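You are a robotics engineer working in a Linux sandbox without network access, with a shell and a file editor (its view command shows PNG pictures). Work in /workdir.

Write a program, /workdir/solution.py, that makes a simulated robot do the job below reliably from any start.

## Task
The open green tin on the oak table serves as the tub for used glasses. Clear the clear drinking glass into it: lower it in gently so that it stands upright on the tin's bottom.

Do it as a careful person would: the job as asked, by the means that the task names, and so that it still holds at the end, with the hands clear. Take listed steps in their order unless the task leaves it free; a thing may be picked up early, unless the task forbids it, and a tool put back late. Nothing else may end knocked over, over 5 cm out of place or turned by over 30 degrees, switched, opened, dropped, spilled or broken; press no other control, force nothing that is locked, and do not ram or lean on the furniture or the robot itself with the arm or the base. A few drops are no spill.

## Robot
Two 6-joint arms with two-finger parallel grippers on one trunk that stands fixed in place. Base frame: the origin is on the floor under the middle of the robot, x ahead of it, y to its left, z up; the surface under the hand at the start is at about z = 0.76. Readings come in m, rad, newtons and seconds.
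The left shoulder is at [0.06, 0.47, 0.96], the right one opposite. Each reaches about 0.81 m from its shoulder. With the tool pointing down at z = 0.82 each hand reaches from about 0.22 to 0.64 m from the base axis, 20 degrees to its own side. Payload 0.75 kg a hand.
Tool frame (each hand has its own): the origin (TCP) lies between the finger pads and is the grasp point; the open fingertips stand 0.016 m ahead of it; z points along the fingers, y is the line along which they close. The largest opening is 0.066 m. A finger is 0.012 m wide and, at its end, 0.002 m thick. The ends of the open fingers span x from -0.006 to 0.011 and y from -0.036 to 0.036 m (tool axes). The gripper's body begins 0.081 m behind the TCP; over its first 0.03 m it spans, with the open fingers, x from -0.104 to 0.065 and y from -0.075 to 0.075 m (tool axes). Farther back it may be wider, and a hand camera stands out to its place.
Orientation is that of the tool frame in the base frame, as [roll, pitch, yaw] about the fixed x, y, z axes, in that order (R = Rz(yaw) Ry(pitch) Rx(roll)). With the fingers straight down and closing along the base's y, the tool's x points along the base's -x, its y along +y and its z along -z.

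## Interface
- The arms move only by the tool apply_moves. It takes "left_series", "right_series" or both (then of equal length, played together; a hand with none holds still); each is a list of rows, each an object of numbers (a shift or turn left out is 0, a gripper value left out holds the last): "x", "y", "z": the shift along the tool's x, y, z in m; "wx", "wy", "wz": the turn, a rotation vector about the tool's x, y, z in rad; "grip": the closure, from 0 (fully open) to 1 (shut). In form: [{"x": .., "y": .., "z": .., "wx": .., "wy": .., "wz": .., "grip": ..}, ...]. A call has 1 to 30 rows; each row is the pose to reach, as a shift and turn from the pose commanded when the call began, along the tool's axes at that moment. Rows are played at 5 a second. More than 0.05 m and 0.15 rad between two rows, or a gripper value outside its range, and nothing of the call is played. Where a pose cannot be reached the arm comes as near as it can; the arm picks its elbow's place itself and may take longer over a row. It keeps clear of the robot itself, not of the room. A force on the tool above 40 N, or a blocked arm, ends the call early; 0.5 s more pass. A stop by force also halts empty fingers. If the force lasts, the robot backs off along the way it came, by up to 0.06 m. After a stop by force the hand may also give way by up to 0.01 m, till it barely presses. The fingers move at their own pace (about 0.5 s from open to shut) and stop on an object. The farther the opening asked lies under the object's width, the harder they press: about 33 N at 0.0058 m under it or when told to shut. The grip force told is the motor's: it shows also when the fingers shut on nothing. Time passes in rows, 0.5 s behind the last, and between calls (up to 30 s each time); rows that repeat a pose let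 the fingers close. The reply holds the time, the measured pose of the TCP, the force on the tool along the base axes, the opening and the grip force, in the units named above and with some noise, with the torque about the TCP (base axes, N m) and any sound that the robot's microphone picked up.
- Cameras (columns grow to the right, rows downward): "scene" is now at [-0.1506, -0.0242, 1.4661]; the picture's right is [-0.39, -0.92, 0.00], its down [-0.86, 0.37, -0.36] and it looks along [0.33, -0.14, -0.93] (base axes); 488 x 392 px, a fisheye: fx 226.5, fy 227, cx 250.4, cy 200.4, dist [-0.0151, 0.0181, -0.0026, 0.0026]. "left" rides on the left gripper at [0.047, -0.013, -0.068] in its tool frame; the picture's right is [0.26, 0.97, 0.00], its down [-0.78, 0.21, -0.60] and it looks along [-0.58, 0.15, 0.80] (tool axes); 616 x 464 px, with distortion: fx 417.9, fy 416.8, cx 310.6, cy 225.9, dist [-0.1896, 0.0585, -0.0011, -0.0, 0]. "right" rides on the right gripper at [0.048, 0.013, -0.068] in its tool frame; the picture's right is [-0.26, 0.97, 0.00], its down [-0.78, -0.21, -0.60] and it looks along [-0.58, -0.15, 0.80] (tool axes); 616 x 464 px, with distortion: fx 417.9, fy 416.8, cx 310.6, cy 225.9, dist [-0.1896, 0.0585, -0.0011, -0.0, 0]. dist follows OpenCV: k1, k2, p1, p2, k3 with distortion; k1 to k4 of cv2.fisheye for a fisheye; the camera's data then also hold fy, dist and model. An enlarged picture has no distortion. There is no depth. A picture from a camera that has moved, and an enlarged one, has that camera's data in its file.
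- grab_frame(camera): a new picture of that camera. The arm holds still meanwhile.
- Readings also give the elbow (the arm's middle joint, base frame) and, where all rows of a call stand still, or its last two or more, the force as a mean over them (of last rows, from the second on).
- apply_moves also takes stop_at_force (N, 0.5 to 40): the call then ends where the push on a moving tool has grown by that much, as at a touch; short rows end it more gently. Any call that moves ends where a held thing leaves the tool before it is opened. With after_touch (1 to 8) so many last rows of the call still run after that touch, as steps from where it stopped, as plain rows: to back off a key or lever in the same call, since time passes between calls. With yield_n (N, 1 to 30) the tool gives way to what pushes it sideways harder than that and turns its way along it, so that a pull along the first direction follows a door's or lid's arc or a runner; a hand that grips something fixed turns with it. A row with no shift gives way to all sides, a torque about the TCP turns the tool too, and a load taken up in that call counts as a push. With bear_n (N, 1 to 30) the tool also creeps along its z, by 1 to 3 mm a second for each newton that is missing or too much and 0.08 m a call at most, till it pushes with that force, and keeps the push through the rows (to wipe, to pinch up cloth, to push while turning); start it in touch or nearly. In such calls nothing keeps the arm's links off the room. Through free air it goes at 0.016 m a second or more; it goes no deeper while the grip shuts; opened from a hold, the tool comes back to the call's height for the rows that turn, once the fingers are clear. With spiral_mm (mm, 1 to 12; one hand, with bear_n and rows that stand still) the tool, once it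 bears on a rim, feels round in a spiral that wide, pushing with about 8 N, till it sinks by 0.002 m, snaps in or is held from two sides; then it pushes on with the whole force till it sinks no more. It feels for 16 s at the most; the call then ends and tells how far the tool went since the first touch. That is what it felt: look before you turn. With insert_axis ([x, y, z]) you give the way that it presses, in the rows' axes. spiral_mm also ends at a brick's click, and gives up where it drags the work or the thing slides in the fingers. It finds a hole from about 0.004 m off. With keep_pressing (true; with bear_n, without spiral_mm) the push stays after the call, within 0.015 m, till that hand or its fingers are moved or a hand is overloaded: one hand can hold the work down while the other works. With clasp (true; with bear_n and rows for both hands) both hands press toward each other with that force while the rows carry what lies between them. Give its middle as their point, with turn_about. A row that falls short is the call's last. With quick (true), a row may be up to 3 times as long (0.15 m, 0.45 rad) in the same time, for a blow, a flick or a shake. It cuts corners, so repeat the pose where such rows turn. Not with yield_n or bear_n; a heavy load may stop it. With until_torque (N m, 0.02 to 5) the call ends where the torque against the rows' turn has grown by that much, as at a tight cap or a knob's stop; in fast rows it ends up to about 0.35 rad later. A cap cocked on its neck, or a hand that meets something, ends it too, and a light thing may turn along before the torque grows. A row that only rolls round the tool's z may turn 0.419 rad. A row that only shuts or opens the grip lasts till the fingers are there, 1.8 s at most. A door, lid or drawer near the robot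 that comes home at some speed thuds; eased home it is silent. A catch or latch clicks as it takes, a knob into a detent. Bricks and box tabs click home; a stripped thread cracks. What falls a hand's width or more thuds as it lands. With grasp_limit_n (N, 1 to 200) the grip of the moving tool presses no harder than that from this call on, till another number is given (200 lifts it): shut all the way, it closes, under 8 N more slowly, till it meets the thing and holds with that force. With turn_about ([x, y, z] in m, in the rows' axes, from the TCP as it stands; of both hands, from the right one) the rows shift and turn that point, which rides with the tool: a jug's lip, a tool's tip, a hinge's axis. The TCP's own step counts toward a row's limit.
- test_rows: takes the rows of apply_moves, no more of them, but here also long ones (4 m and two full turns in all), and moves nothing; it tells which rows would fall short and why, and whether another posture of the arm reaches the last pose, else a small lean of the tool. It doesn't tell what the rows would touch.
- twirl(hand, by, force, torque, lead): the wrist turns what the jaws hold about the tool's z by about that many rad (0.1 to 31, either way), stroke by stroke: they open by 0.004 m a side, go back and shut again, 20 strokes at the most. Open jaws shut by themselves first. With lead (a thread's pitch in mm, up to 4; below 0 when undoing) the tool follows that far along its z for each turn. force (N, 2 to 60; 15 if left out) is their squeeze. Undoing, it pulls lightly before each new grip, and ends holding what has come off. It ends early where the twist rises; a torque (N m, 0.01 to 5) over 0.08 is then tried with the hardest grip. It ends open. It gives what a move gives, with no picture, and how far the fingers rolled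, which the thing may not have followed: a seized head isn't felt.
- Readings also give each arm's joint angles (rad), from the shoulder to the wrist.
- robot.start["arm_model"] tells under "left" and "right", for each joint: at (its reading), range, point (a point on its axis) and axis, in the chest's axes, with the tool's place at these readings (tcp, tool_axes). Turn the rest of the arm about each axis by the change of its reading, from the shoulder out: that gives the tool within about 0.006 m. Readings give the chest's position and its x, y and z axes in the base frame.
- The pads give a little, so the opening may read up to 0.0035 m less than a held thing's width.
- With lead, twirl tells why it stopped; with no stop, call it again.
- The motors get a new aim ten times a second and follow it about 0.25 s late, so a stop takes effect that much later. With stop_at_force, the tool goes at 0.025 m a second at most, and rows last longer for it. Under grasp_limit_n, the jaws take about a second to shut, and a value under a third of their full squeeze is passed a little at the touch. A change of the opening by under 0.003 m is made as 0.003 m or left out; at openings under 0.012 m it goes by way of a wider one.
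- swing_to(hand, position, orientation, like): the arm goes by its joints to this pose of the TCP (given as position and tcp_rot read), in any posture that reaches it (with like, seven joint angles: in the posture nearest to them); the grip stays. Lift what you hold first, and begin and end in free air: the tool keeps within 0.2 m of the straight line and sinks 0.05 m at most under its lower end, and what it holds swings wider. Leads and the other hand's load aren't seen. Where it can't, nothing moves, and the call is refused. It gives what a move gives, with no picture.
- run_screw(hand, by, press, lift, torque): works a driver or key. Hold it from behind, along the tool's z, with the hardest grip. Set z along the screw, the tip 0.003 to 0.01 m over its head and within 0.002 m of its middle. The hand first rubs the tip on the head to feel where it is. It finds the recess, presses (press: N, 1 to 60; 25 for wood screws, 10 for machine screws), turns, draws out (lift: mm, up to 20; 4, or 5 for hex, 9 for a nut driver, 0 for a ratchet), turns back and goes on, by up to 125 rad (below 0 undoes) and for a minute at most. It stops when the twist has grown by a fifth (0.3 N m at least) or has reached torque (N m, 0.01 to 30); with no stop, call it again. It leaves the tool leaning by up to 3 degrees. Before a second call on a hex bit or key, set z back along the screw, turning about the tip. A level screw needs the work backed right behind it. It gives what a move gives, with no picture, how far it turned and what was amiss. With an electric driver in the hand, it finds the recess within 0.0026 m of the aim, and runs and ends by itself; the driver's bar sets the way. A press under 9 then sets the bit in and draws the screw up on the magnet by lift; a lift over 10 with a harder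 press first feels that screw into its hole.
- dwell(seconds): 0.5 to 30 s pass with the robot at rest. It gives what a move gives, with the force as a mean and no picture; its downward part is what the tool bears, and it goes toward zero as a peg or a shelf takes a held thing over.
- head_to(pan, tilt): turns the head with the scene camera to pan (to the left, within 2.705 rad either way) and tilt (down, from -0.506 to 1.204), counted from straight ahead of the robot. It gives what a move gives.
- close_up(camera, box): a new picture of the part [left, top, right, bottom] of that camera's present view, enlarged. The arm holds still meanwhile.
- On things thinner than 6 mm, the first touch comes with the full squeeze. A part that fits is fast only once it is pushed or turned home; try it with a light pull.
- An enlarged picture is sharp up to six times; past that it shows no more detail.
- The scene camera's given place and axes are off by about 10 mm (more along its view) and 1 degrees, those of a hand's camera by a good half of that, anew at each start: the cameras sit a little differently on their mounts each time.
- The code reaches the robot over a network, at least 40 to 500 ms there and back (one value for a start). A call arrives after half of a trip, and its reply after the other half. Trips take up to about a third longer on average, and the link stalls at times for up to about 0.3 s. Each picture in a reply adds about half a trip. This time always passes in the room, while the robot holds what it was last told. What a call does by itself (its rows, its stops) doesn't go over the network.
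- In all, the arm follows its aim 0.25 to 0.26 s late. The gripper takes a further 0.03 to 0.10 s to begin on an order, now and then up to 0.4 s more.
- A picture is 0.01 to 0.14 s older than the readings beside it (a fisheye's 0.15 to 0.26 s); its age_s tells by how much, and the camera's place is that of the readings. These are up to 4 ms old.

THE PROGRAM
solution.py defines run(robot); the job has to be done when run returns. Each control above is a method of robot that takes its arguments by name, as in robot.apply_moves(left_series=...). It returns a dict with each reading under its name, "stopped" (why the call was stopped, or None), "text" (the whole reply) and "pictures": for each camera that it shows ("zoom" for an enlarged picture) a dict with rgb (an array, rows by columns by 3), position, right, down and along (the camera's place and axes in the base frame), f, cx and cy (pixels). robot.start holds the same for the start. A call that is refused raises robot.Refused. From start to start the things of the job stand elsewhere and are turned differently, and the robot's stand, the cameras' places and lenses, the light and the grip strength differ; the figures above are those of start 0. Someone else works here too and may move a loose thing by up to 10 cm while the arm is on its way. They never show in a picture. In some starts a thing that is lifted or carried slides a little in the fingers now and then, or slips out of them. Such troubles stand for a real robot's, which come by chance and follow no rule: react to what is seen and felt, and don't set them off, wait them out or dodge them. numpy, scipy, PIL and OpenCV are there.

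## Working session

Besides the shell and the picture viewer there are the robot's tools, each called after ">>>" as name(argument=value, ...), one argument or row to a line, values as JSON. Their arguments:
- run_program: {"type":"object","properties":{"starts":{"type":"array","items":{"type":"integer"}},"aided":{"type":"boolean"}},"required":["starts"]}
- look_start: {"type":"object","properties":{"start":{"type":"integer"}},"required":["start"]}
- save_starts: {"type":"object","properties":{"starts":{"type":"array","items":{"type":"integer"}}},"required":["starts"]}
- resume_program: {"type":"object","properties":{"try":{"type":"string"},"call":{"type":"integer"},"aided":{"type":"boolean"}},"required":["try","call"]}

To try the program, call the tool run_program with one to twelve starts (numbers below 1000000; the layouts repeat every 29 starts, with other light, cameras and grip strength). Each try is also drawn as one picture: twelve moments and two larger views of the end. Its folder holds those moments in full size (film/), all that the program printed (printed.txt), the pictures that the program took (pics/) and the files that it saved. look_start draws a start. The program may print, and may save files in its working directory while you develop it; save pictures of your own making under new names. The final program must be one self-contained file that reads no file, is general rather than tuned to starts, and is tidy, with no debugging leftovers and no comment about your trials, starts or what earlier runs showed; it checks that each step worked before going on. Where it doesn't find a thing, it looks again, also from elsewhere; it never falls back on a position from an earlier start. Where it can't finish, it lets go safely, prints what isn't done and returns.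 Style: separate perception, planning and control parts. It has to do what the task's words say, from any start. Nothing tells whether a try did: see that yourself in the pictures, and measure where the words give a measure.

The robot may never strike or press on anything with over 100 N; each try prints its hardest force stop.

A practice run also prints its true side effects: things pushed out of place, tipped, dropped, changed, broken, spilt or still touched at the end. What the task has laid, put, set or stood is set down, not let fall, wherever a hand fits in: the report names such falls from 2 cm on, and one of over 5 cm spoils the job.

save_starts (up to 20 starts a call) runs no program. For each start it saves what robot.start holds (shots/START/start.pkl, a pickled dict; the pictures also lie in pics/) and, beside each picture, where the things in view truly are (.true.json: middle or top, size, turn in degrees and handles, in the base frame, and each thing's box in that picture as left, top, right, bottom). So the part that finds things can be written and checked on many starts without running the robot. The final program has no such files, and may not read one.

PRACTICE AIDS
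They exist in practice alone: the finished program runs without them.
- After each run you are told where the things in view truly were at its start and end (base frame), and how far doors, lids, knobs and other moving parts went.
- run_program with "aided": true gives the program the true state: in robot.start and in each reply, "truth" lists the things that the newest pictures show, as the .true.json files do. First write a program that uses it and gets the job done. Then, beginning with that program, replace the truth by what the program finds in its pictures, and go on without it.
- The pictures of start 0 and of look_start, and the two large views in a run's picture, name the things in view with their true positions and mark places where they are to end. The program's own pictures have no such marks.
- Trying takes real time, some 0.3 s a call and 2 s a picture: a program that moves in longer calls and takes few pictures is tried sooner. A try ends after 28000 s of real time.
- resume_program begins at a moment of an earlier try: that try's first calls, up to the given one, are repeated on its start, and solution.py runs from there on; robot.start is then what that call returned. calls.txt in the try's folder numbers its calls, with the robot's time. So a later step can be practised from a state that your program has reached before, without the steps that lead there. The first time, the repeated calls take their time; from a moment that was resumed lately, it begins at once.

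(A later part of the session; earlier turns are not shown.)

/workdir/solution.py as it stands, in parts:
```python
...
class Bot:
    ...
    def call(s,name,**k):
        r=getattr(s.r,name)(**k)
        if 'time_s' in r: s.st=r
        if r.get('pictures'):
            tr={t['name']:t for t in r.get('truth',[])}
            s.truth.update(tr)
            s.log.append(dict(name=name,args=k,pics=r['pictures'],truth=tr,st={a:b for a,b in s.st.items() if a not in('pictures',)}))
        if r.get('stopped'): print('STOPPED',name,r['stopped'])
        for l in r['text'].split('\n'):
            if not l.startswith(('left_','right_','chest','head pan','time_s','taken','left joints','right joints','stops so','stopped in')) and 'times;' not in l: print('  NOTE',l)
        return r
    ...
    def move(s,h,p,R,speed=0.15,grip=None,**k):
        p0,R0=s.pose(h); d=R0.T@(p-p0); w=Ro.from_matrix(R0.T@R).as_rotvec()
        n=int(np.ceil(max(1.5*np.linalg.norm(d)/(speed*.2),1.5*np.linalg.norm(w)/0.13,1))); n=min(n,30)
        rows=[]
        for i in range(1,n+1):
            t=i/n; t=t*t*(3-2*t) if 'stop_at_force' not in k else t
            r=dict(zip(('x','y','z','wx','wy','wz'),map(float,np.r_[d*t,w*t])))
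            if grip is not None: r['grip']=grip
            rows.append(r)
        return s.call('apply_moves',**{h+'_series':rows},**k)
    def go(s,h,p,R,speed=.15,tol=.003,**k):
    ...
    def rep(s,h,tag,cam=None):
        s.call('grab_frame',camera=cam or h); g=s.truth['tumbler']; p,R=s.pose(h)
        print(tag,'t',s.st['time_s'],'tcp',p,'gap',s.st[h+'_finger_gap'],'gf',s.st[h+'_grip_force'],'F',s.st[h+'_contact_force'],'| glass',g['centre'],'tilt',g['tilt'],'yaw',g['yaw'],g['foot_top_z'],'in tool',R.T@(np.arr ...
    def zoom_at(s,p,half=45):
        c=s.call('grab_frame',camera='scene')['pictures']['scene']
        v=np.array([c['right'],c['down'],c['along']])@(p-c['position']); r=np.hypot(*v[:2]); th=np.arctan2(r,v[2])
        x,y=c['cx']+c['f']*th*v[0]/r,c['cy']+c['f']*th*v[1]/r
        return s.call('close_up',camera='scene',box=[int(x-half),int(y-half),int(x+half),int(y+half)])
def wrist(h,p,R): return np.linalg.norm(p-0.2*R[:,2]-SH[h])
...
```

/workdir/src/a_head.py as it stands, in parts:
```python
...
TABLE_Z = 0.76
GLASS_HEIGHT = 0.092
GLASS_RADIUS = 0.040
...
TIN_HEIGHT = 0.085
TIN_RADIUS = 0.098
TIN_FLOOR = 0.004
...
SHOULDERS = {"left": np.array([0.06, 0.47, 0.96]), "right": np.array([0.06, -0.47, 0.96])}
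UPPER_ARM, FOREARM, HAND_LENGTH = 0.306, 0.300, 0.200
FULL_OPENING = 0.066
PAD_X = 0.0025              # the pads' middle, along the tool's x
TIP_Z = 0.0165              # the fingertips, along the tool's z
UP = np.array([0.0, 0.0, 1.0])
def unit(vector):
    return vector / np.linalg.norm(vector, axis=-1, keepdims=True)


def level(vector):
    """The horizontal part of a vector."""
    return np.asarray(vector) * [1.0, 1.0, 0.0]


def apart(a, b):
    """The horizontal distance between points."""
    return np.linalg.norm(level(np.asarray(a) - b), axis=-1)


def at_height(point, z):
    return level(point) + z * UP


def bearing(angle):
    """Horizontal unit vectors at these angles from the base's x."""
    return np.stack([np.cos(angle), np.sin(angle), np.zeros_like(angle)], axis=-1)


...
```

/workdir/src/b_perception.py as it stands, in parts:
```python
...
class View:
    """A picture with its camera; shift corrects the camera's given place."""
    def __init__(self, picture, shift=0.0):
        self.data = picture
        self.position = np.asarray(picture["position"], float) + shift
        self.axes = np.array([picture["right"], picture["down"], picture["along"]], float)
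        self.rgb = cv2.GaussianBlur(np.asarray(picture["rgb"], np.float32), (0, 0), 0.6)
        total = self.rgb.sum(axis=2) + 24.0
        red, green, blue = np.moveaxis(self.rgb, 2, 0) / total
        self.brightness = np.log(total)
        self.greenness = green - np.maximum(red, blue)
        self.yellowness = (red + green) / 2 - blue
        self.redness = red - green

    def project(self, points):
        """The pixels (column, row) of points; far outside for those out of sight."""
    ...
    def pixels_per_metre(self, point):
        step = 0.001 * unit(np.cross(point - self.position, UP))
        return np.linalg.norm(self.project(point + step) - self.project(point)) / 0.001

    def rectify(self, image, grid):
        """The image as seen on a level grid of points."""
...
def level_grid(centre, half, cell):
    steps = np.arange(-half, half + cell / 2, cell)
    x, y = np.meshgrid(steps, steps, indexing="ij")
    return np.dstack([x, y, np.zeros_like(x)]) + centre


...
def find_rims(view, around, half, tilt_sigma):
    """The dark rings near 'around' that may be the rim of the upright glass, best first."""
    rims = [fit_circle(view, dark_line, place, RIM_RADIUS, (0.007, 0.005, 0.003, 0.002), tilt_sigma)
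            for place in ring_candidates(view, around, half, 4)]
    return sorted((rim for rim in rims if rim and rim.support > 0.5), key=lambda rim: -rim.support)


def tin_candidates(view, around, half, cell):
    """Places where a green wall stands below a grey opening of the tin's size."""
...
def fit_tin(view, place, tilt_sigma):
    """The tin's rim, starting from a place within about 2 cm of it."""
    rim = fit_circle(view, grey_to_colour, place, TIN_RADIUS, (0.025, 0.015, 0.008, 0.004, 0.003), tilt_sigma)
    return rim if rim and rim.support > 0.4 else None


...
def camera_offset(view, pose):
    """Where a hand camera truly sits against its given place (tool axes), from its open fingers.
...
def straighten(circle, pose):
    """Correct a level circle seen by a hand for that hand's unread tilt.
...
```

```bash
cd /workdir; cat >> src/b_perception.py <<'E'
@dataclass
class TableMap:
    points: np.ndarray      # a level grid on the table top
    clearance: np.ndarray   # each point's distance to the nearest edge or thing

    def at(self, places):
        cell = self.points[1, 0, 0] - self.points[0, 0, 0]
        index = (places - self.points[0, 0])[..., :2] / cell
        return ndimage.map_coordinates(self.clearance, np.moveaxis(index, -1, 0), order=1)


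def map_table(view, around, glass):
    """The bare stretch of table top on which the glass stands."""
    cell = 0.004
    grid = level_grid(at_height(around, TABLE_Z), 0.36, cell)
    light, yellow, red = (view.rectify(image, grid) for image in (view.brightness, view.yellowness, view.redness))
    with np.errstate(invalid="ignore"):
        oak = (apart(grid, glass) < 0.13) & (yellow > 0.04) & (red > 0.01)
        if not oak.any():
            return TableMap(grid, np.zeros(oak.shape))
        bare = ((np.abs(yellow - np.median(yellow[oak])) < 0.055) & (np.abs(red - np.median(red[oak])) < 0.035)
                & (light > np.median(light[oak]) - 0.7) & (np.hypot(*np.gradient(light)) < 0.075))
    for height in np.linspace(0.0, GLASS_HEIGHT, 8):
        sight = at_height(glass, TABLE_Z + height) - view.position
        behind = view.position + sight * (TABLE_Z - view.position[2]) / sight[2]
        bare |= apart(grid, behind) < GLASS_RADIUS * (1.0 + 0.5 * height / GLASS_HEIGHT)
    specks, count = ndimage.label(~bare, np.ones((3, 3)))
    bare |= (np.bincount(specks.ravel(), minlength=count + 1) < 12)[specks]
    clearance = ndimage.distance_transform_edt(np.pad(bare, 1))[1:-1, 1:-1] * cell - cell / 2
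    parts, _ = ndimage.label(clearance > 0.025)
    own = parts.flat[apart(grid, glass).argmin()]
    return TableMap(grid, np.where((parts == own) & (own > 0), clearance, 0.0))


E
cat > src/c_planning.py <<'E'
# ------------------------------------------------------------------ planning

MAX_STRETCH = 0.589         # shoulder to wrist; beyond it the joints' friction trips the force stop
EASY_STRETCH = 0.56
LEANS = np.radians(np.arange(0.0, 57.6, 2.5))
WALL_ROLL = np.radians(5.0)     # the wall's taper, and the droop of the hanging glass
TIN_LIFT = TIN_HEIGHT + 0.028   # how high the glass is carried over the tin's rim
TABLE_LIFT = 0.04               # and over bare table
RIM_Z = TABLE_Z + GLASS_HEIGHT


@dataclass
class Pose:
    position: np.ndarray
    rotation: np.ndarray

    def shifted(self, by):
        return Pose(self.position + by, self.rotation)

    @property
    def wrist(self):
        return self.position - HAND_LENGTH * self.rotation[:, 2]


def tool_rotation(heading, lean, roll=0.0):
    """Fingers down, their tips leaning toward the heading, closing across it."""
    ahead = bearing(heading)
    z = np.sin(lean) * ahead - np.cos(lean) * UP
    y = np.cross(UP, ahead)
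    return Rotation.from_rotvec(roll * ahead).as_matrix() @ np.column_stack([np.cross(y, z), y, z])


def heading_to(hand, point):
    offset = point - SHOULDERS[hand]
    return np.arctan2(offset[1], offset[0])


def stretch(hand, pose):
    return np.linalg.norm(pose.wrist - SHOULDERS[hand])


def stretch_cost(distance):
    cost = 0.3 * (np.maximum(distance - EASY_STRETCH, 0.0) / (MAX_STRETCH - EASY_STRETCH)) ** 2
    return cost + 200.0 * np.maximum(distance - MAX_STRETCH, 0.0)


def wrist_bend(hand, pose):
    """The sine of the angle by which the tool points below the forearm; the wrist flips at 0."""
    span = pose.wrist - SHOULDERS[hand]
    length = np.linalg.norm(span)
    cosine = (FOREARM ** 2 + length ** 2 - UPPER_ARM ** 2) / (2 * FOREARM * length)
    slope = np.arcsin(span[2] / length) - np.arccos(np.clip(cosine, -1.0, 1.0))
    return pose.rotation[:, 2] @ (np.sin(slope) * unit(level(span)) - np.cos(slope) * UP)


def within_reach(hand, pose):
    """The pose, drawn toward the shoulder as far as the arm needs."""
    span = pose.wrist - SHOULDERS[hand]
    excess = np.linalg.norm(level(span)) - np.sqrt(max(MAX_STRETCH ** 2 - span[2] ** 2, 0.01))
    return pose.shifted(-max(excess, 0.0) * unit(level(span)))


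def rest_pose(hand, inward):
    """Drawn in and raised, with the arm turned toward the robot's middle by that angle."""
    heading = -inward * np.sign(SHOULDERS[hand][1])
    return Pose(SHOULDERS[hand] + 0.22 * bearing(heading) + 0.14 * UP, tool_rotation(heading, 0.0))


def looking_pose(hand, point, distance, least_lean):
    """A pose from which the hand's camera sees the point between the fingertips."""
    camera = np.array([0.047, -0.013 * np.sign(SHOULDERS[hand][1]), -0.068])
    target = camera + distance * unit(np.array([0.012, 0.0, TIP_Z]) - camera)
    for lean in np.linspace(least_lean, np.radians(40.0), 9):
        rotation = tool_rotation(heading_to(hand, point), lean)
        pose = Pose(point - rotation @ target, rotation)
        if stretch(hand, pose) < EASY_STRETCH:
            break
    return within_reach(hand, pose)


@dataclass
class Hold:
    """A pinch of the glass's wall, on its left (side 1) or right (-1) as seen along the heading.

    Leaning the hand in the plane of the wall adds reach, but the finger then meets the rim
    sooner, so the pinch is shallower.
    """
    hand: str
    lean: float
    side: int = 1

    def by_lean(self, degrees, values):
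        return np.interp(np.degrees(self.lean), degrees, values)

    @property
    def depth(self):
        return self.by_lean([0, 20, 30, 40, 50, 60], [0.026, 0.022, 0.016, 0.010, 0.005, 0.001])

    @property
    def tin_setback(self):
        """How far short of the tin's middle the glass goes, to keep the camera off the tin's rim."""
        return self.by_lean([20, 40], [0.0, 0.02])

    def pose(self, rim, heading):
        """The tool's pose when it pinches the glass whose rim has its middle at 'rim'."""
        ahead = bearing(heading)
        rotation = tool_rotation(heading, self.lean, -self.side * WALL_ROLL)
        pinch = (rim + self.side * self.by_lean([0, 50], [0.0365, 0.0345]) * np.cross(UP, ahead)
                 + self.by_lean([0, 20], [0.0015, 0.007]) * ahead - self.depth * UP)
        return Pose(pinch - PAD_X * rotation[:, 0], rotation)

    def pose_in_tin(self, tin, heading):
        place = tin - self.tin_setback * bearing(heading) - 0.005 * self.side * np.cross(UP, bearing(heading))
        return self.pose(at_height(place, RIM_Z + TIN_FLOOR), heading)

    def approach(self, heading):
        """From the pinch to where the fingertips stand clear above the rim."""
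        rise = self.depth + TIP_Z * np.cos(self.lean) + 0.022
        return rise * UP - self.by_lean([0, 50], [0.018, 0.035]) * bearing(heading)

    def reach_cost(self, places, lift, setback=0.0):
        """The strain of holding the glass over these places, at the best heading."""
        shoulder = SHOULDERS[self.hand]
        pose = self.pose(np.array([setback, 0.0, RIM_Z + lift]) * [-1, 1, 1], 0.0)
        across = np.maximum(apart(places, shoulder) - np.linalg.norm(level(pose.wrist)), 0.0)
        return stretch_cost(np.hypot(across, pose.wrist[2] - shoulder[2]))

    def best_heading(self, place, tin, into_tin):
        """The cost and heading that suit the arm best at a place and keep the hand off the tin."""
        options = []
        for turn in np.radians(np.arange(-90.0, 90.1, 3.0)):
            heading = heading_to(self.hand, place) + turn
            pose = self.pose_in_tin(tin, heading) if into_tin else self.pose(at_height(place, RIM_Z), heading)
            raised = pose.shifted((TIN_LIFT if into_tin else 0.015) * UP)
            cost = stretch_cost(stretch(self.hand, raised)) + 0.05 * turn ** 2
            cost += 10.0 * max(0.3 - wrist_bend(self.hand, pose), 0.0)
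            if not into_tin:
                low_parts = [[PAD_X, self.side * (FULL_OPENING / 2 + 0.01), 0.0]]
                if self.lean > np.radians(33.0):
                    low_parts.append([0.058, 0.0, -0.072])
                room = apart(pose.position + np.array(low_parts) @ pose.rotation.T, tin).min() - TIN_RADIUS
                cost += 60.0 * max(0.03 - room, 0.0)
            options.append((cost, heading))
        return min(options)


@dataclass
class Leg:
    """One carry of the glass: into the tin, or to a spot on the table for another hold."""
    hold: Hold
    spot: np.ndarray        # None for the tin
    last_hand: str          # the hand that will reach into the tin


def lean_cost(hold):
    return 1.0 + (hold.lean / np.radians(35.0)) ** 3


def relay_spots(table, glass, tin):
    """Free spots on the table that the glass can reach at a low height, and a cost for tight ones."""
    spots, room = table.points[::2, ::2].reshape(-1, 3), table.clearance[::2, ::2].ravel()
    free = (room > 0.048) & (apart(spots, tin) > TIN_RADIUS + GLASS_RADIUS + 0.03)
    spots, room = spots[free], room[free]
    for share in np.linspace(0.2, 0.9, 8):
        on_way = glass + share * level(spots - glass)
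        clear = (table.at(on_way) > 0.04) | (apart(on_way, glass) < 0.04)
        spots, room = spots[clear], room[clear]
    return spots, 0.6 * (np.maximum(0.11 - room, 0.0) / 0.06) ** 2 + 0.3 * apart(spots, glass)


def plan_leg(glass, tin, table):
    """The first leg of the easiest way into the tin; None if no way is within reach."""
    holds = [Hold(hand, lean) for hand in SHOULDERS for lean in LEANS]
    picking = np.array([lean_cost(hold) + hold.reach_cost(glass, 0.015) for hold in holds])
    placing = np.array([hold.reach_cost(tin, TIN_LIFT, hold.tin_setback) for hold in holds])
    direct = picking + placing
    cost, hold, spot, last = direct.min(), holds[direct.argmin()], None, holds[direct.argmin()]

    spots, tightness = relay_spots(table, glass, tin)
    if len(spots):
        at_spot = np.array([hold.reach_cost(spots, 0.015) for hold in holds])
        first = picking[:, None] + at_spot
        second = (np.array([lean_cost(hold) for hold in holds]) + placing)[:, None] + at_spot
        total = first.min(axis=0) + second.min(axis=0) + tightness
        best = total.argmin()
        if total[best] < cost:
            cost, spot = total[best], spots[best]
            hold, last = holds[first[:, best].argmin()], holds[second[:, best].argmin()]

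    def side_cost(side):
        option = replace(hold, side=side)
        end = option.best_heading(tin if spot is None else spot, tin, spot is None)
        seen_better = side == -np.sign(SHOULDERS[hold.hand][1])
        return option.best_heading(glass, tin, False)[0] + end[0] - 0.1 * seen_better

    return Leg(replace(hold, side=min((1, -1), key=side_cost)), spot, last.hand) if cost < 16.0 else None


E
cat > src/d_control.py <<'E'
# ------------------------------------------------------------------- control

class Setback(Exception):
    """A step did not work out; the job goes on from a fresh look."""


class Link:
    """The robot's calls, and its newest readings."""

    def __init__(self, robot):
        self.robot = robot
        self.readings = robot.start

    def call(self, name, **arguments):
        try:
            reply = getattr(self.robot, name)(**arguments)
        except self.robot.Refused as refusal:
            raise Setback(f"{name} was refused: {refusal}") from refusal
        if "time_s" in reply:
            self.readings = reply
        return reply

    def picture(self, camera):
        return self.call("grab_frame", camera=camera)["pictures"][camera]


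class Arm:
    """One arm. Its joints are soft, so every move is reckoned from the measured pose."""

    def __init__(self, link, hand):
        self.link, self.hand = link, hand
        self.skew = np.eye(3)               # the read orientation, in the true tool axes
        self.camera_offset = np.zeros(3)
        self.fingers_seen = 0.35            # how clearly they showed for that offset

    def reading(self, name):
        return self.link.readings[f"{self.hand}_{name}"]

    @property
    def pose(self):
        return Pose(np.array(self.reading("position")),
                    Rotation.from_euler("xyz", self.reading("tcp_rot")).as_matrix())

    @property
    def true_pose(self):
        return Pose(self.pose.position, self.pose.rotation @ self.skew.T)

    @property
    def pinching(self):
        return 0.001 < self.reading("finger_gap") < 0.016 and self.reading("grip_force") > 5.0

    def play(self, rows):
        return self.link.call("apply_moves", **{f"{self.hand}_series": rows})["stopped"]

    def set_opening(self, *openings):
        self.play([{"grip": 1.0 - opening / FULL_OPENING} for opening in openings])

    def error(self, goal):
        """The shift and turn that are missing to the goal, in the tool's axes."""
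        now = self.pose
        turn = Rotation.from_matrix(now.rotation.T @ goal.rotation @ self.skew).as_rotvec()
        return now.rotation.T @ (goal.position - now.position), turn

    def step(self, goal, speed):
        """One eased, straight move; returns why it was stopped, if it was."""
        shift, turn = self.error(goal)
        count = int(np.clip(np.ceil(1.5 * max(np.linalg.norm(shift) / (0.2 * speed),
                                              np.linalg.norm(turn) / 0.12)), 1, 30))
        shares = np.arange(1, count + 1) / count
        names = ("x", "y", "z", "wx", "wy", "wz")
        return self.play([dict(zip(names, map(float, np.r_[shift, turn] * share)))
                          for share in shares ** 2 * (3 - 2 * shares)])

    def move(self, goal, speed=0.2, tolerance=0.012):
        """Move, and make up for what the joints lag, till the tool is at the goal."""
        laden, stops = self.pinching, 0
        for _ in range(4):
            stopped = self.step(goal, speed)
            if laden and not self.pinching:
                raise Setback("the glass slipped out of the fingers")
            shift, turn = self.error(goal)
            if np.linalg.norm(shift) < tolerance and np.linalg.norm(turn) < 0.015 + 3.0 * tolerance:
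                return
            stops += bool(stopped)
            if stops > 1:
                raise Setback(f"the {self.hand} arm was stopped: {stopped}")
        if np.linalg.norm(shift) > tolerance + 0.006:
            raise Setback(f"the {self.hand} arm does not get to its goal")

    def rise_to(self, z):
        if self.pose.position[2] < z - 0.015:
            now = self.true_pose
            self.move(within_reach(self.hand, Pose(at_height(now.position, z), now.rotation)), 0.12, 0.015)

    def lower_to_touch(self, goal):
        """Lower the glass in steps till the tool stops following; returns the height left to the goal."""
        lag = None
        for _ in range(50):
            before = self.pose.position[2]
            left = before - goal.position[2]
            if left < -0.015:
                break
            drop = float(np.clip(left - 0.016, 0.003, 0.022 if lag is None else 0.012))
            self.step(Pose(at_height(goal.position, before - drop), goal.rotation), 0.04)
            if not self.pinching:
                raise Setback("the glass slipped out of the fingers")
            sunk = before - self.pose.position[2]
            if lag is not None:
                lag = max(lag + drop - sunk, 0.0) if sunk < 0.7 * drop else 0.0
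                if lag > 0.0045 + 0.25 * (drop - 0.003):
                    break
            elif sunk > 0.4 * drop or self.reading("contact_force")[2] > 3.0:
                lag = 0.0
        return self.pose.position[2] - goal.position[2]

    def view(self):
        """A picture from the hand's camera, whose place is calibrated on the open fingers."""
        picture = self.link.picture(self.hand)
        if self.reading("finger_gap") > FULL_OPENING - 0.001:
            offset, clarity = camera_offset(View(picture), self.pose)
            if clarity > self.fingers_seen:
                self.camera_offset, self.fingers_seen = offset, clarity
        return View(picture, self.pose.rotation @ self.camera_offset)

    def locate(self, circles, z):
        """The middle of the first circle that lies level at about that height, else None.

        The circle also tells how the hand truly leans.
        """
        for circle in filter(None, circles):
            centre, misread = straighten(circle, self.pose)
            if abs(centre[2] - z) < 0.025 and circle.normal[2] > np.cos(np.radians(12.0)):
                self.skew = self.pose.rotation.T @ misread @ self.pose.rotation
                return centre
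        return None


class Head:
    """The scene camera; shift brings what it sees in line with what the hands see."""

    def __init__(self, link):
        self.link = link
        self.shift = np.zeros(3)
        self.picture = link.readings["pictures"]["scene"]

    def turn(self, pan, tilt):
        self.link.call("head_to", pan=float(pan), tilt=float(tilt))
        self.picture = self.link.picture("scene")

    def face(self, point):
        sight = point - self.picture["position"]
        self.turn(np.arctan2(sight[1], sight[0]), np.arctan2(-sight[2], np.linalg.norm(level(sight))))

    def close_up(self, point, half):
        """An enlarged view of the surroundings of a point, or None if that is out of sight."""
        wide = View(self.picture, self.shift)
        size = np.array(wide.rgb.shape[1::-1])
        middle = wide.project(point)
        if np.any(middle < 20) or np.any(middle > size - 20):
            return None
        reach = np.clip(half * wide.pixels_per_metre(point), 38, 120)
        box = np.r_[np.maximum(middle - reach, 0), np.minimum(middle + reach, size - 1)]
        reply = self.link.call("close_up", camera="scene", box=[int(edge) for edge in box])
        return View(reply["pictures"]["zoom"], self.shift)

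    def tin_near(self, place):
        view = self.close_up(place, 0.22)
        for candidate in tin_candidates(view, place, 0.14, 0.007) if view else []:
            rim = fit_tin(view, candidate, 0.015)
            if rim and abs(rim.centre[2] - place[2]) < 0.06:
                return rim.centre
        return None

    def find_tin(self, pans):
        for pan in pans:
            self.turn(pan, 0.8)
            middle = np.array([0.3, 0.0, TABLE_Z + TIN_HEIGHT])
            for candidate in tin_candidates(View(self.picture, self.shift), middle, 1.1, 0.016):
                self.face(candidate)
                tin = self.tin_near(candidate)
                if tin is not None:
                    self.shift[2] += middle[2] - tin[2]
                    return at_height(tin, middle[2])
        return None

    def glass_near(self, place, half):
        view = self.close_up(place, half + 0.06)
        for rim in find_rims(view, place, half + 0.04, 0.015) if view else []:
            if rim.support > 0.55 and abs(rim.centre[2] - RIM_Z) < 0.035:
                sight = rim.centre - view.position
                return view.position + sight * (RIM_Z - view.position[2]) / sight[2]
        return None

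    def find_glass(self, tin, likely):
        """Search where it is likely to be, then all within the arms' reach, outward from the tin."""
        tiles = level_grid(at_height(tin, RIM_Z) + [0.0, 0.15, 0.0], 1.5, 0.3).reshape(-1, 3)
        reach = np.min([apart(tiles, shoulder) for shoulder in SHOULDERS.values()], axis=0)
        tiles = sorted(tiles[(reach < 0.95) & (tiles[:, 0] > 0.0)], key=lambda tile: apart(tile, tin))
        for tile in ([] if likely is None else [at_height(likely, RIM_Z)]) + tiles:
            glass = self.glass_near(tile, 0.18)
            if glass is not None:
                return glass
        return None


class Job:
    ROUNDS = 8
    TRAVEL_Z = 0.99

    def __init__(self, robot):
        link = Link(robot)
        self.arms = {hand: Arm(link, hand) for hand in SHOULDERS}
        self.head = Head(link)
        self.tin = self.glass = None
        self.aligned_to = None      # the hand by which the scene camera was last aligned
        self.pickup = None          # the pose in which the held glass was taken

    def do(self):
        """Work in rounds, each from a fresh look. Returns what is not done, or None."""
        trouble = None
        for rounds_left in range(self.ROUNDS, -1, -1):
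            try:
                self.survey()
                if apart(self.glass, self.tin) < TIN_RADIUS - 0.02:
                    return None
                if rounds_left:
                    self.carry_once()
            except Setback as setback:
                trouble = str(setback)
                print(f"Setback: {trouble}.")
                self.let_go()
        return trouble or "the glass is still outside the tin"

    def rest(self, inward=0.0):
        for hand, arm in self.arms.items():
            goal = rest_pose(hand, inward)
            if np.linalg.norm(arm.pose.position - goal.position) > 0.04:
                arm.rise_to(self.TRAVEL_Z)
                arm.move(goal, 0.3, 0.03)
            if arm.reading("finger_gap") < FULL_OPENING - 0.002:
                arm.set_opening(FULL_OPENING)

    def survey(self):
        """Find tin and glass with the scene camera, moving head and arms where they are hidden."""
        for inward, pans in ((0.0, (0.0,)), (1.3, (0.0, 0.8, -0.8)), (-0.5, (0.0, 0.8, -0.8))):
            self.rest(inward)
            tin = None if self.tin is None else self.head.tin_near(self.tin)
            if tin is None:
                tin, self.aligned_to = self.head.find_tin(pans), None
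            self.tin = tin
            glass = None if tin is None else self.head.find_glass(tin, self.glass)
            if glass is not None:
                self.glass = glass
                return
        raise Setback("the tin is not to be seen" if self.tin is None else "no upright glass is to be seen")

    def plan(self):
        middle = at_height((self.glass + self.tin) / 2, TABLE_Z)
        view = self.head.close_up(middle, 0.38) or View(self.head.picture, self.head.shift)
        leg = plan_leg(self.glass, self.tin, map_table(view, middle, self.glass))
        if leg is None:
            raise Setback("the glass or the tin is out of the arms' reach")
        return leg

    def carry_once(self):
        leg = self.plan()
        if self.aligned_to != leg.last_hand:
            self.align_head(self.arms[leg.last_hand])
            self.survey()
            leg = self.plan()
        self.pick(leg.hold)
        if leg.spot is None:
            self.put_in_tin(leg.hold)
        else:
            self.put_on_table(leg.hold, leg.spot)

    def align_head(self, arm):
        """See the tin with a hand and with the scene camera at once, and remove the difference."""
        arm.move(looking_pose(arm.hand, self.tin, 0.34, np.radians(20.0)), 0.25, 0.02)
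        view = arm.view()
        rims = (fit_tin(view, place, 0.08) for place in tin_candidates(view, self.tin, 0.16, 0.007))
        by_hand = arm.locate(rims, self.tin[2])
        by_head = self.head.tin_near(self.tin)
        if by_hand is None or by_head is None or apart(by_hand, by_head) > 0.09:
            raise Setback("the hand and the scene camera do not see the tin alike")
        self.head.shift += level(by_hand - by_head)
        self.tin, self.aligned_to = by_head + level(by_hand - by_head), arm.hand

    def see_rim(self, arm, expected, half):
        rim = arm.locate(find_rims(arm.view(), expected, half, 0.08), RIM_Z)
        if rim is None or apart(rim, expected) > 0.045:
            raise Setback("the glass is no longer where it was seen")
        return rim + 0.001 * UP

    def pick(self, hold):
        arm = self.arms[hold.hand]
        arm.move(looking_pose(hold.hand, self.glass, 0.23, max(hold.lean - 0.4, 0.0)), 0.25, 0.02)
        rim = self.see_rim(arm, self.glass, 0.12)
        heading = hold.best_heading(rim, self.tin, False)[1]
        for _ in range(3):
            above = within_reach(hold.hand, hold.pose(rim, heading).shifted(hold.approach(heading)))
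            arm.move(above, 0.12, 0.004)
            before, rim = rim, self.see_rim(arm, rim, 0.06)
            if np.linalg.norm(rim - before) < 0.008:
                break
        pinch = hold.pose(rim, heading)
        arm.move(pinch.shifted(0.4 * hold.approach(heading)), 0.06, 0.004)
        arm.move(pinch, 0.04, 0.0025)
        arm.set_opening(0.03, 0.016, 0.0)
        if not arm.pinching:
            raise Setback("the fingers missed the glass's wall")
        self.glass, self.pickup = rim, (pinch, hold.approach(heading))

    def lift(self, hold, height):
        arm, pinch = self.arms[hold.hand], self.pickup[0]
        for share in (0.03 / height, 1.0) if height > 0.06 else (1.0,):
            arm.move(within_reach(hold.hand, pinch.shifted(share * height * UP)), 0.08, 0.008)

    def put_on_table(self, hold, spot):
        arm = self.arms[hold.hand]
        heading = hold.best_heading(spot, self.tin, False)[1]
        goal = hold.pose(at_height(spot, self.glass[2]), heading)
        self.lift(hold, TABLE_LIFT)
        arm.move(within_reach(hold.hand, goal.shifted(TABLE_LIFT * UP)), 0.1, 0.006)
        self.set_down(arm, goal, hold.approach(heading))
        self.glass = spot

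    def put_in_tin(self, hold):
        arm = self.arms[hold.hand]
        self.lift(hold, TIN_LIFT)
        seen = self.head.tin_near(self.tin)
        for _ in range(3):
            if seen is None:
                break
            self.tin = seen
            cost, heading = hold.best_heading(self.tin, self.tin, True)
            if cost > 3.0:
                raise Setback("the tin is now out of this hold's reach")
            goal = hold.pose_in_tin(self.tin, heading).shifted((self.glass[2] - RIM_Z) * UP)
            arm.move(within_reach(hold.hand, goal.shifted((TIN_LIFT - TIN_FLOOR) * UP)), 0.12, 0.006)
            seen = self.head.tin_near(self.tin)
            if seen is not None and apart(seen, self.tin) < 0.015:
                self.set_down(arm, goal, hold.approach(heading))
                self.glass = self.tin
                return
        raise Setback("the tin is not to be seen where it was")

    def set_down(self, arm, goal, way_out):
        """Lower the glass till it stands, open, and draw the fingers out of it."""
        if arm.lower_to_touch(goal) > 0.025:
            raise Setback("the glass met something on its way down")
        self.release(arm, way_out)

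    def release(self, arm, way_out):
        arm.set_opening(0.014, 0.042)
        self.pickup = None
        arm.move(within_reach(arm.hand, arm.true_pose.shifted(way_out + 0.01 * UP)), 0.06, 0.012)

    def let_go(self):
        """Stand a glass that is still held back where it was taken, and free the fingers."""
        for arm in self.arms.values():
            try:
                if arm.pinching and self.pickup:
                    pinch, way_out = self.pickup
                    if apart(arm.pose.position, pinch.position) > 0.03:
                        high = pinch.shifted(TIN_LIFT * UP)
                        arm.rise_to(high.position[2])
                        arm.move(within_reach(arm.hand, high), 0.1, 0.008)
                    self.set_down(arm, pinch, way_out)
                elif arm.reading("finger_gap") < 0.03:
                    arm.set_opening(0.042)
            except Setback as setback:
                print(f"While letting go: {setback}.")


def run(robot):
    undone = Job(robot).do()
    if undone:
        print(f"Not done: the glass does not stand in the tin ({undone}).")
    else:
        print("Done: the glass stands upright in the tin.")
E
cat > src/z_debug.py <<'E'


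# ======== development logging (not part of the solution) ========
import pickle as _pk, builtins as _b, traceback as _tb
np.set_printoptions(precision=3,suppress=True,linewidth=200)
_f=open('out.txt','w'); _LOG=[]; _T={}; _J={}
def print(*a): _f.write(' '.join(map(str,a))+'\n'); _f.flush()
_call=Link.call
def _logged(self,name,**k):
    r=_call(self,name,**k)
    tr={t['name']:t for t in r.get('truth',[])}
    if r.get('pictures'):
        _T.update(tr); _J['seen']='tumbler' in tr
        _LOG.append(dict(name=name,args=k,pics={c:{a:b for a,b in p.items() if a!='rgb'} for c,p in r['pictures'].items()},truth=tr,st={a:b for a,b in self.readings.items() if a not in('pictures','truth','text')},tag=_J.get('tag'),shift=_J['job'].head.shift.copy()))
    if r.get('stopped'): print('  STOPPED',name,r['stopped'][:150])
    for l in r['text'].split('\n'):
        if not l.startswith(('left_','right_','chest','head pan','time_s','taken','left joints','right joints','stops so','stopped in')) and 'times;' not in l: print('  NOTE',l[:200])
    if 'time_s' in r:
        for h in SHOULDERS: _J['fmax']=max(_J.get('fmax',0),np.linalg.norm(r[h+'_contact_force']))
    return r
Link.call=_logged
def _true(n,dz): return np.array(_T[n]['centre'])+dz*UP if n in _T else np.full(3,np.nan)
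def _mm(v): return None if v is None else np.round(np.asarray(v)*1000).astype(int) if np.all(np.isfinite(v)) else '?'
def _rep(arm,tag):
    if _J['aided']: arm.link.picture(arm.hand)
    g=_T.get('tumbler',{}); p=arm.true_pose
    print(f" {tag} t{arm.link.readings['time_s']} gap {arm.reading('finger_gap')} Fz {arm.reading('contact_force')[2]} tcp",_mm(p.position),'str %.3f'%stretch(arm.hand,p),*(('| glass',_mm(g['centre']),'tilt',g['tilt'],'foot',g['foot_top_z'][0],'intool',_mm(p.rotation.T@(np.array(g['centre'])-p.position))) if g else ()))
def _wrap(cls,name,before=None,after=None):
    f=getattr(cls,name)
    def g(self,*a,**k):
        _J['tag']=name
        if before: before(self,*a)
        r=f(self,*a,**k)
        if after: after(self,r,*a)
        return r
    setattr(cls,name,g)
_wrap(Job,'survey',after=lambda s,r:print('survey t',s.head.link.readings['time_s'],'glass',_mm(s.glass),'err',_mm(s.glass-_true('tumbler',.046)),'tin',_mm(s.tin),'err',_mm(s.tin-_true('games tin',.043)),'tilt',_T.get('tumbler',{}).get('tilt')))
_wrap(Job,'plan',after=lambda s,r:print('plan',r.hold.hand,round(np.degrees(r.hold.lean),1),r.hold.side,_mm(r.spot),r.last_hand))
_wrap(Job,'align_head',after=lambda s,r,a:print('align shift',_mm(s.head.shift),'tin err',_mm(s.tin-_true('games tin',.043))))
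_wrap(Arm,'locate',after=lambda s,r,c,z:print('  locate',_mm(r),'err',None if r is None else _mm(r-(_true('tumbler',.046) if z==RIM_Z else _true('games tin',.043))),'skew',np.degrees(Rotation.from_matrix(s.skew).as_rotvec()).round(1),'off',_mm(s.camera_offset),round(float(s.fingers_seen),2)))
_wrap(Head,'tin_near',after=lambda s,r,p:print('  tin_near err',None if r is None else _mm(r-_true('games tin',.043))) if r is None or _J['job'].pickup else None)
_wrap(Arm,'set_opening',before=lambda s,*a:_rep(s,'preclose') if a[-1]==0 else None,after=lambda s,r,*a:_rep(s,'closed') if a[-1]==0 else None)
_wrap(Job,'lift',after=lambda s,r,h,z:_rep(s.arms[h.hand],'lifted'))
_wrap(Arm,'lower_to_touch',before=lambda s,g:_rep(s,'over'),after=lambda s,r,g:_rep(s,'touch left %.4f'%r))
_wrap(Job,'release',after=lambda s,r,a,w:_rep(a,'released'))
_wrap(Job,'let_go',before=lambda s:(s.head.link.picture('scene'),print('  truth',_T.get('tumbler'))) if _J['aided'] else None)
_init=Job.__init__
def _i(self,robot): _J['job']=self; _init(self,robot)
Job.__init__=_i
_run=run
def run(robot):
    _J['aided']='truth' in robot.start
    try: _run(robot)
    except Exception: print(_tb.format_exc()); raise
    finally:
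        print('fmax %.0f'%_J.get('fmax',0),'END',_T.get('tumbler',{}).get('centre'),_T.get('tumbler',{}).get('tilt'),_T.get('games tin',{}).get('centre'))
        _pk.dump(_LOG,open('log.pkl','wb'))
E
cat > build.sh <<'E'
#!/bin/bash
cat src/a_head.py src/b_perception.py src/c_planning.py src/d_control.py > solution.py
cp solution.py sol.py
[ "$1" = dev ] && cat src/z_debug.py >> solution.py
python3 -m py_compile solution.py && echo built
E
chmod +x build.sh; ./build.sh dev
cat > off2.py <<'E'
import pickle,glob,time
from sol import *
np.set_printoptions(precision=3,suppress=True,linewidth=200)
ims=[]
for d in sorted(glob.glob('runs/00[56]_*')):
    log=pickle.load(open(d+'/log.pkl','rb'))
    e=[e for e in log if e['args'].get('box')==[150,90,350,290]][0]; tr={**log[1]['truth'],**log[3]['truth']}
    G=np.array(tr['tumbler']['centre'])+.046*UP; T=np.array(tr['games tin']['centre'])+.043*UP
    v=View(log[3]['pics']['zoom']); t=fit_tin(v,tin_candidates(v,T,.1,.006)[0],.015).centre
    t0=time.time(); w=tin_candidates(View(log[0]['pics']['scene']),np.array([.3,0,.845]),1.1,.016); t1=time.time()
    v=View(e['pics']['zoom'],T-t); m=map_table(v,(G+T)/2,G); leg=plan_leg(G,T,m)
    print(d,[apart(x,t).round(3) for x in w],'%.1f %.1f'%(t1-t0,time.time()-t1),leg.hold.hand,np.degrees(leg.hold.lean).round(1),leg.hold.side,leg.spot,leg.last_hand)
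    im=np.nan_to_num(np.dstack([v.rectify(v.rgb[...,c],m.points) for c in(2,1,0)])).astype(np.uint8)
    im[(m.clearance>0)&(m.clearance<.029)]=(255,0,0); im[(m.clearance>.046)&(m.clearance<.05)]=(0,0,255)
    if leg.spot is not None: im[abs(apart(m.points,leg.spot)-.035)<.003]=(0,255,255)
    ims.append(cv2.resize(im[::-1,::-1],(320,320)))
cv2.imwrite('view/a.png',np.vstack([np.hstack(ims[:5]),np.hstack(ims[5:10])]))
E
python3 off2.py
```

```text
built
runs/005_start2 [np.float64(0.006), np.float64(0.779)] 0.1 0.1 right 50.0 1 [0.63  0.001 0.76 ] left
runs/005_start4 [np.float64(0.008), np.float64(0.636)] 0.1 0.1 right 0.0 1 [ 0.344 -0.071  0.76 ] left
runs/006_start1 [np.float64(0.005), np.float64(0.731)] 0.1 0.1 right 17.5 1 None right
runs/006_start12 [np.float64(0.004), np.float64(0.737)] 0.1 0.1 right 22.5 1 None right
runs/006_start16 [np.float64(0.025), np.float64(0.461)] 0.1 0.1 right 0.0 1 None right
runs/006_start24 [np.float64(0.02), np.float64(0.599)] 0.1 0.1 left 0.0 -1 None left
runs/006_start3 [np.float64(0.009), np.float64(0.672)] 0.1 0.1 left 15.0 -1 None left
runs/006_start6 [np.float64(0.002), np.float64(0.717)] 0.1 0.1 right 7.5 1 None right
runs/006_start7 [np.float64(0.006), np.float64(0.733)] 0.1 0.1 right 25.0 1 None right
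runs/006_start9 [np.float64(0.006), np.float64(0.627)] 0.1 0.1 left 27.5 -1 None left
```

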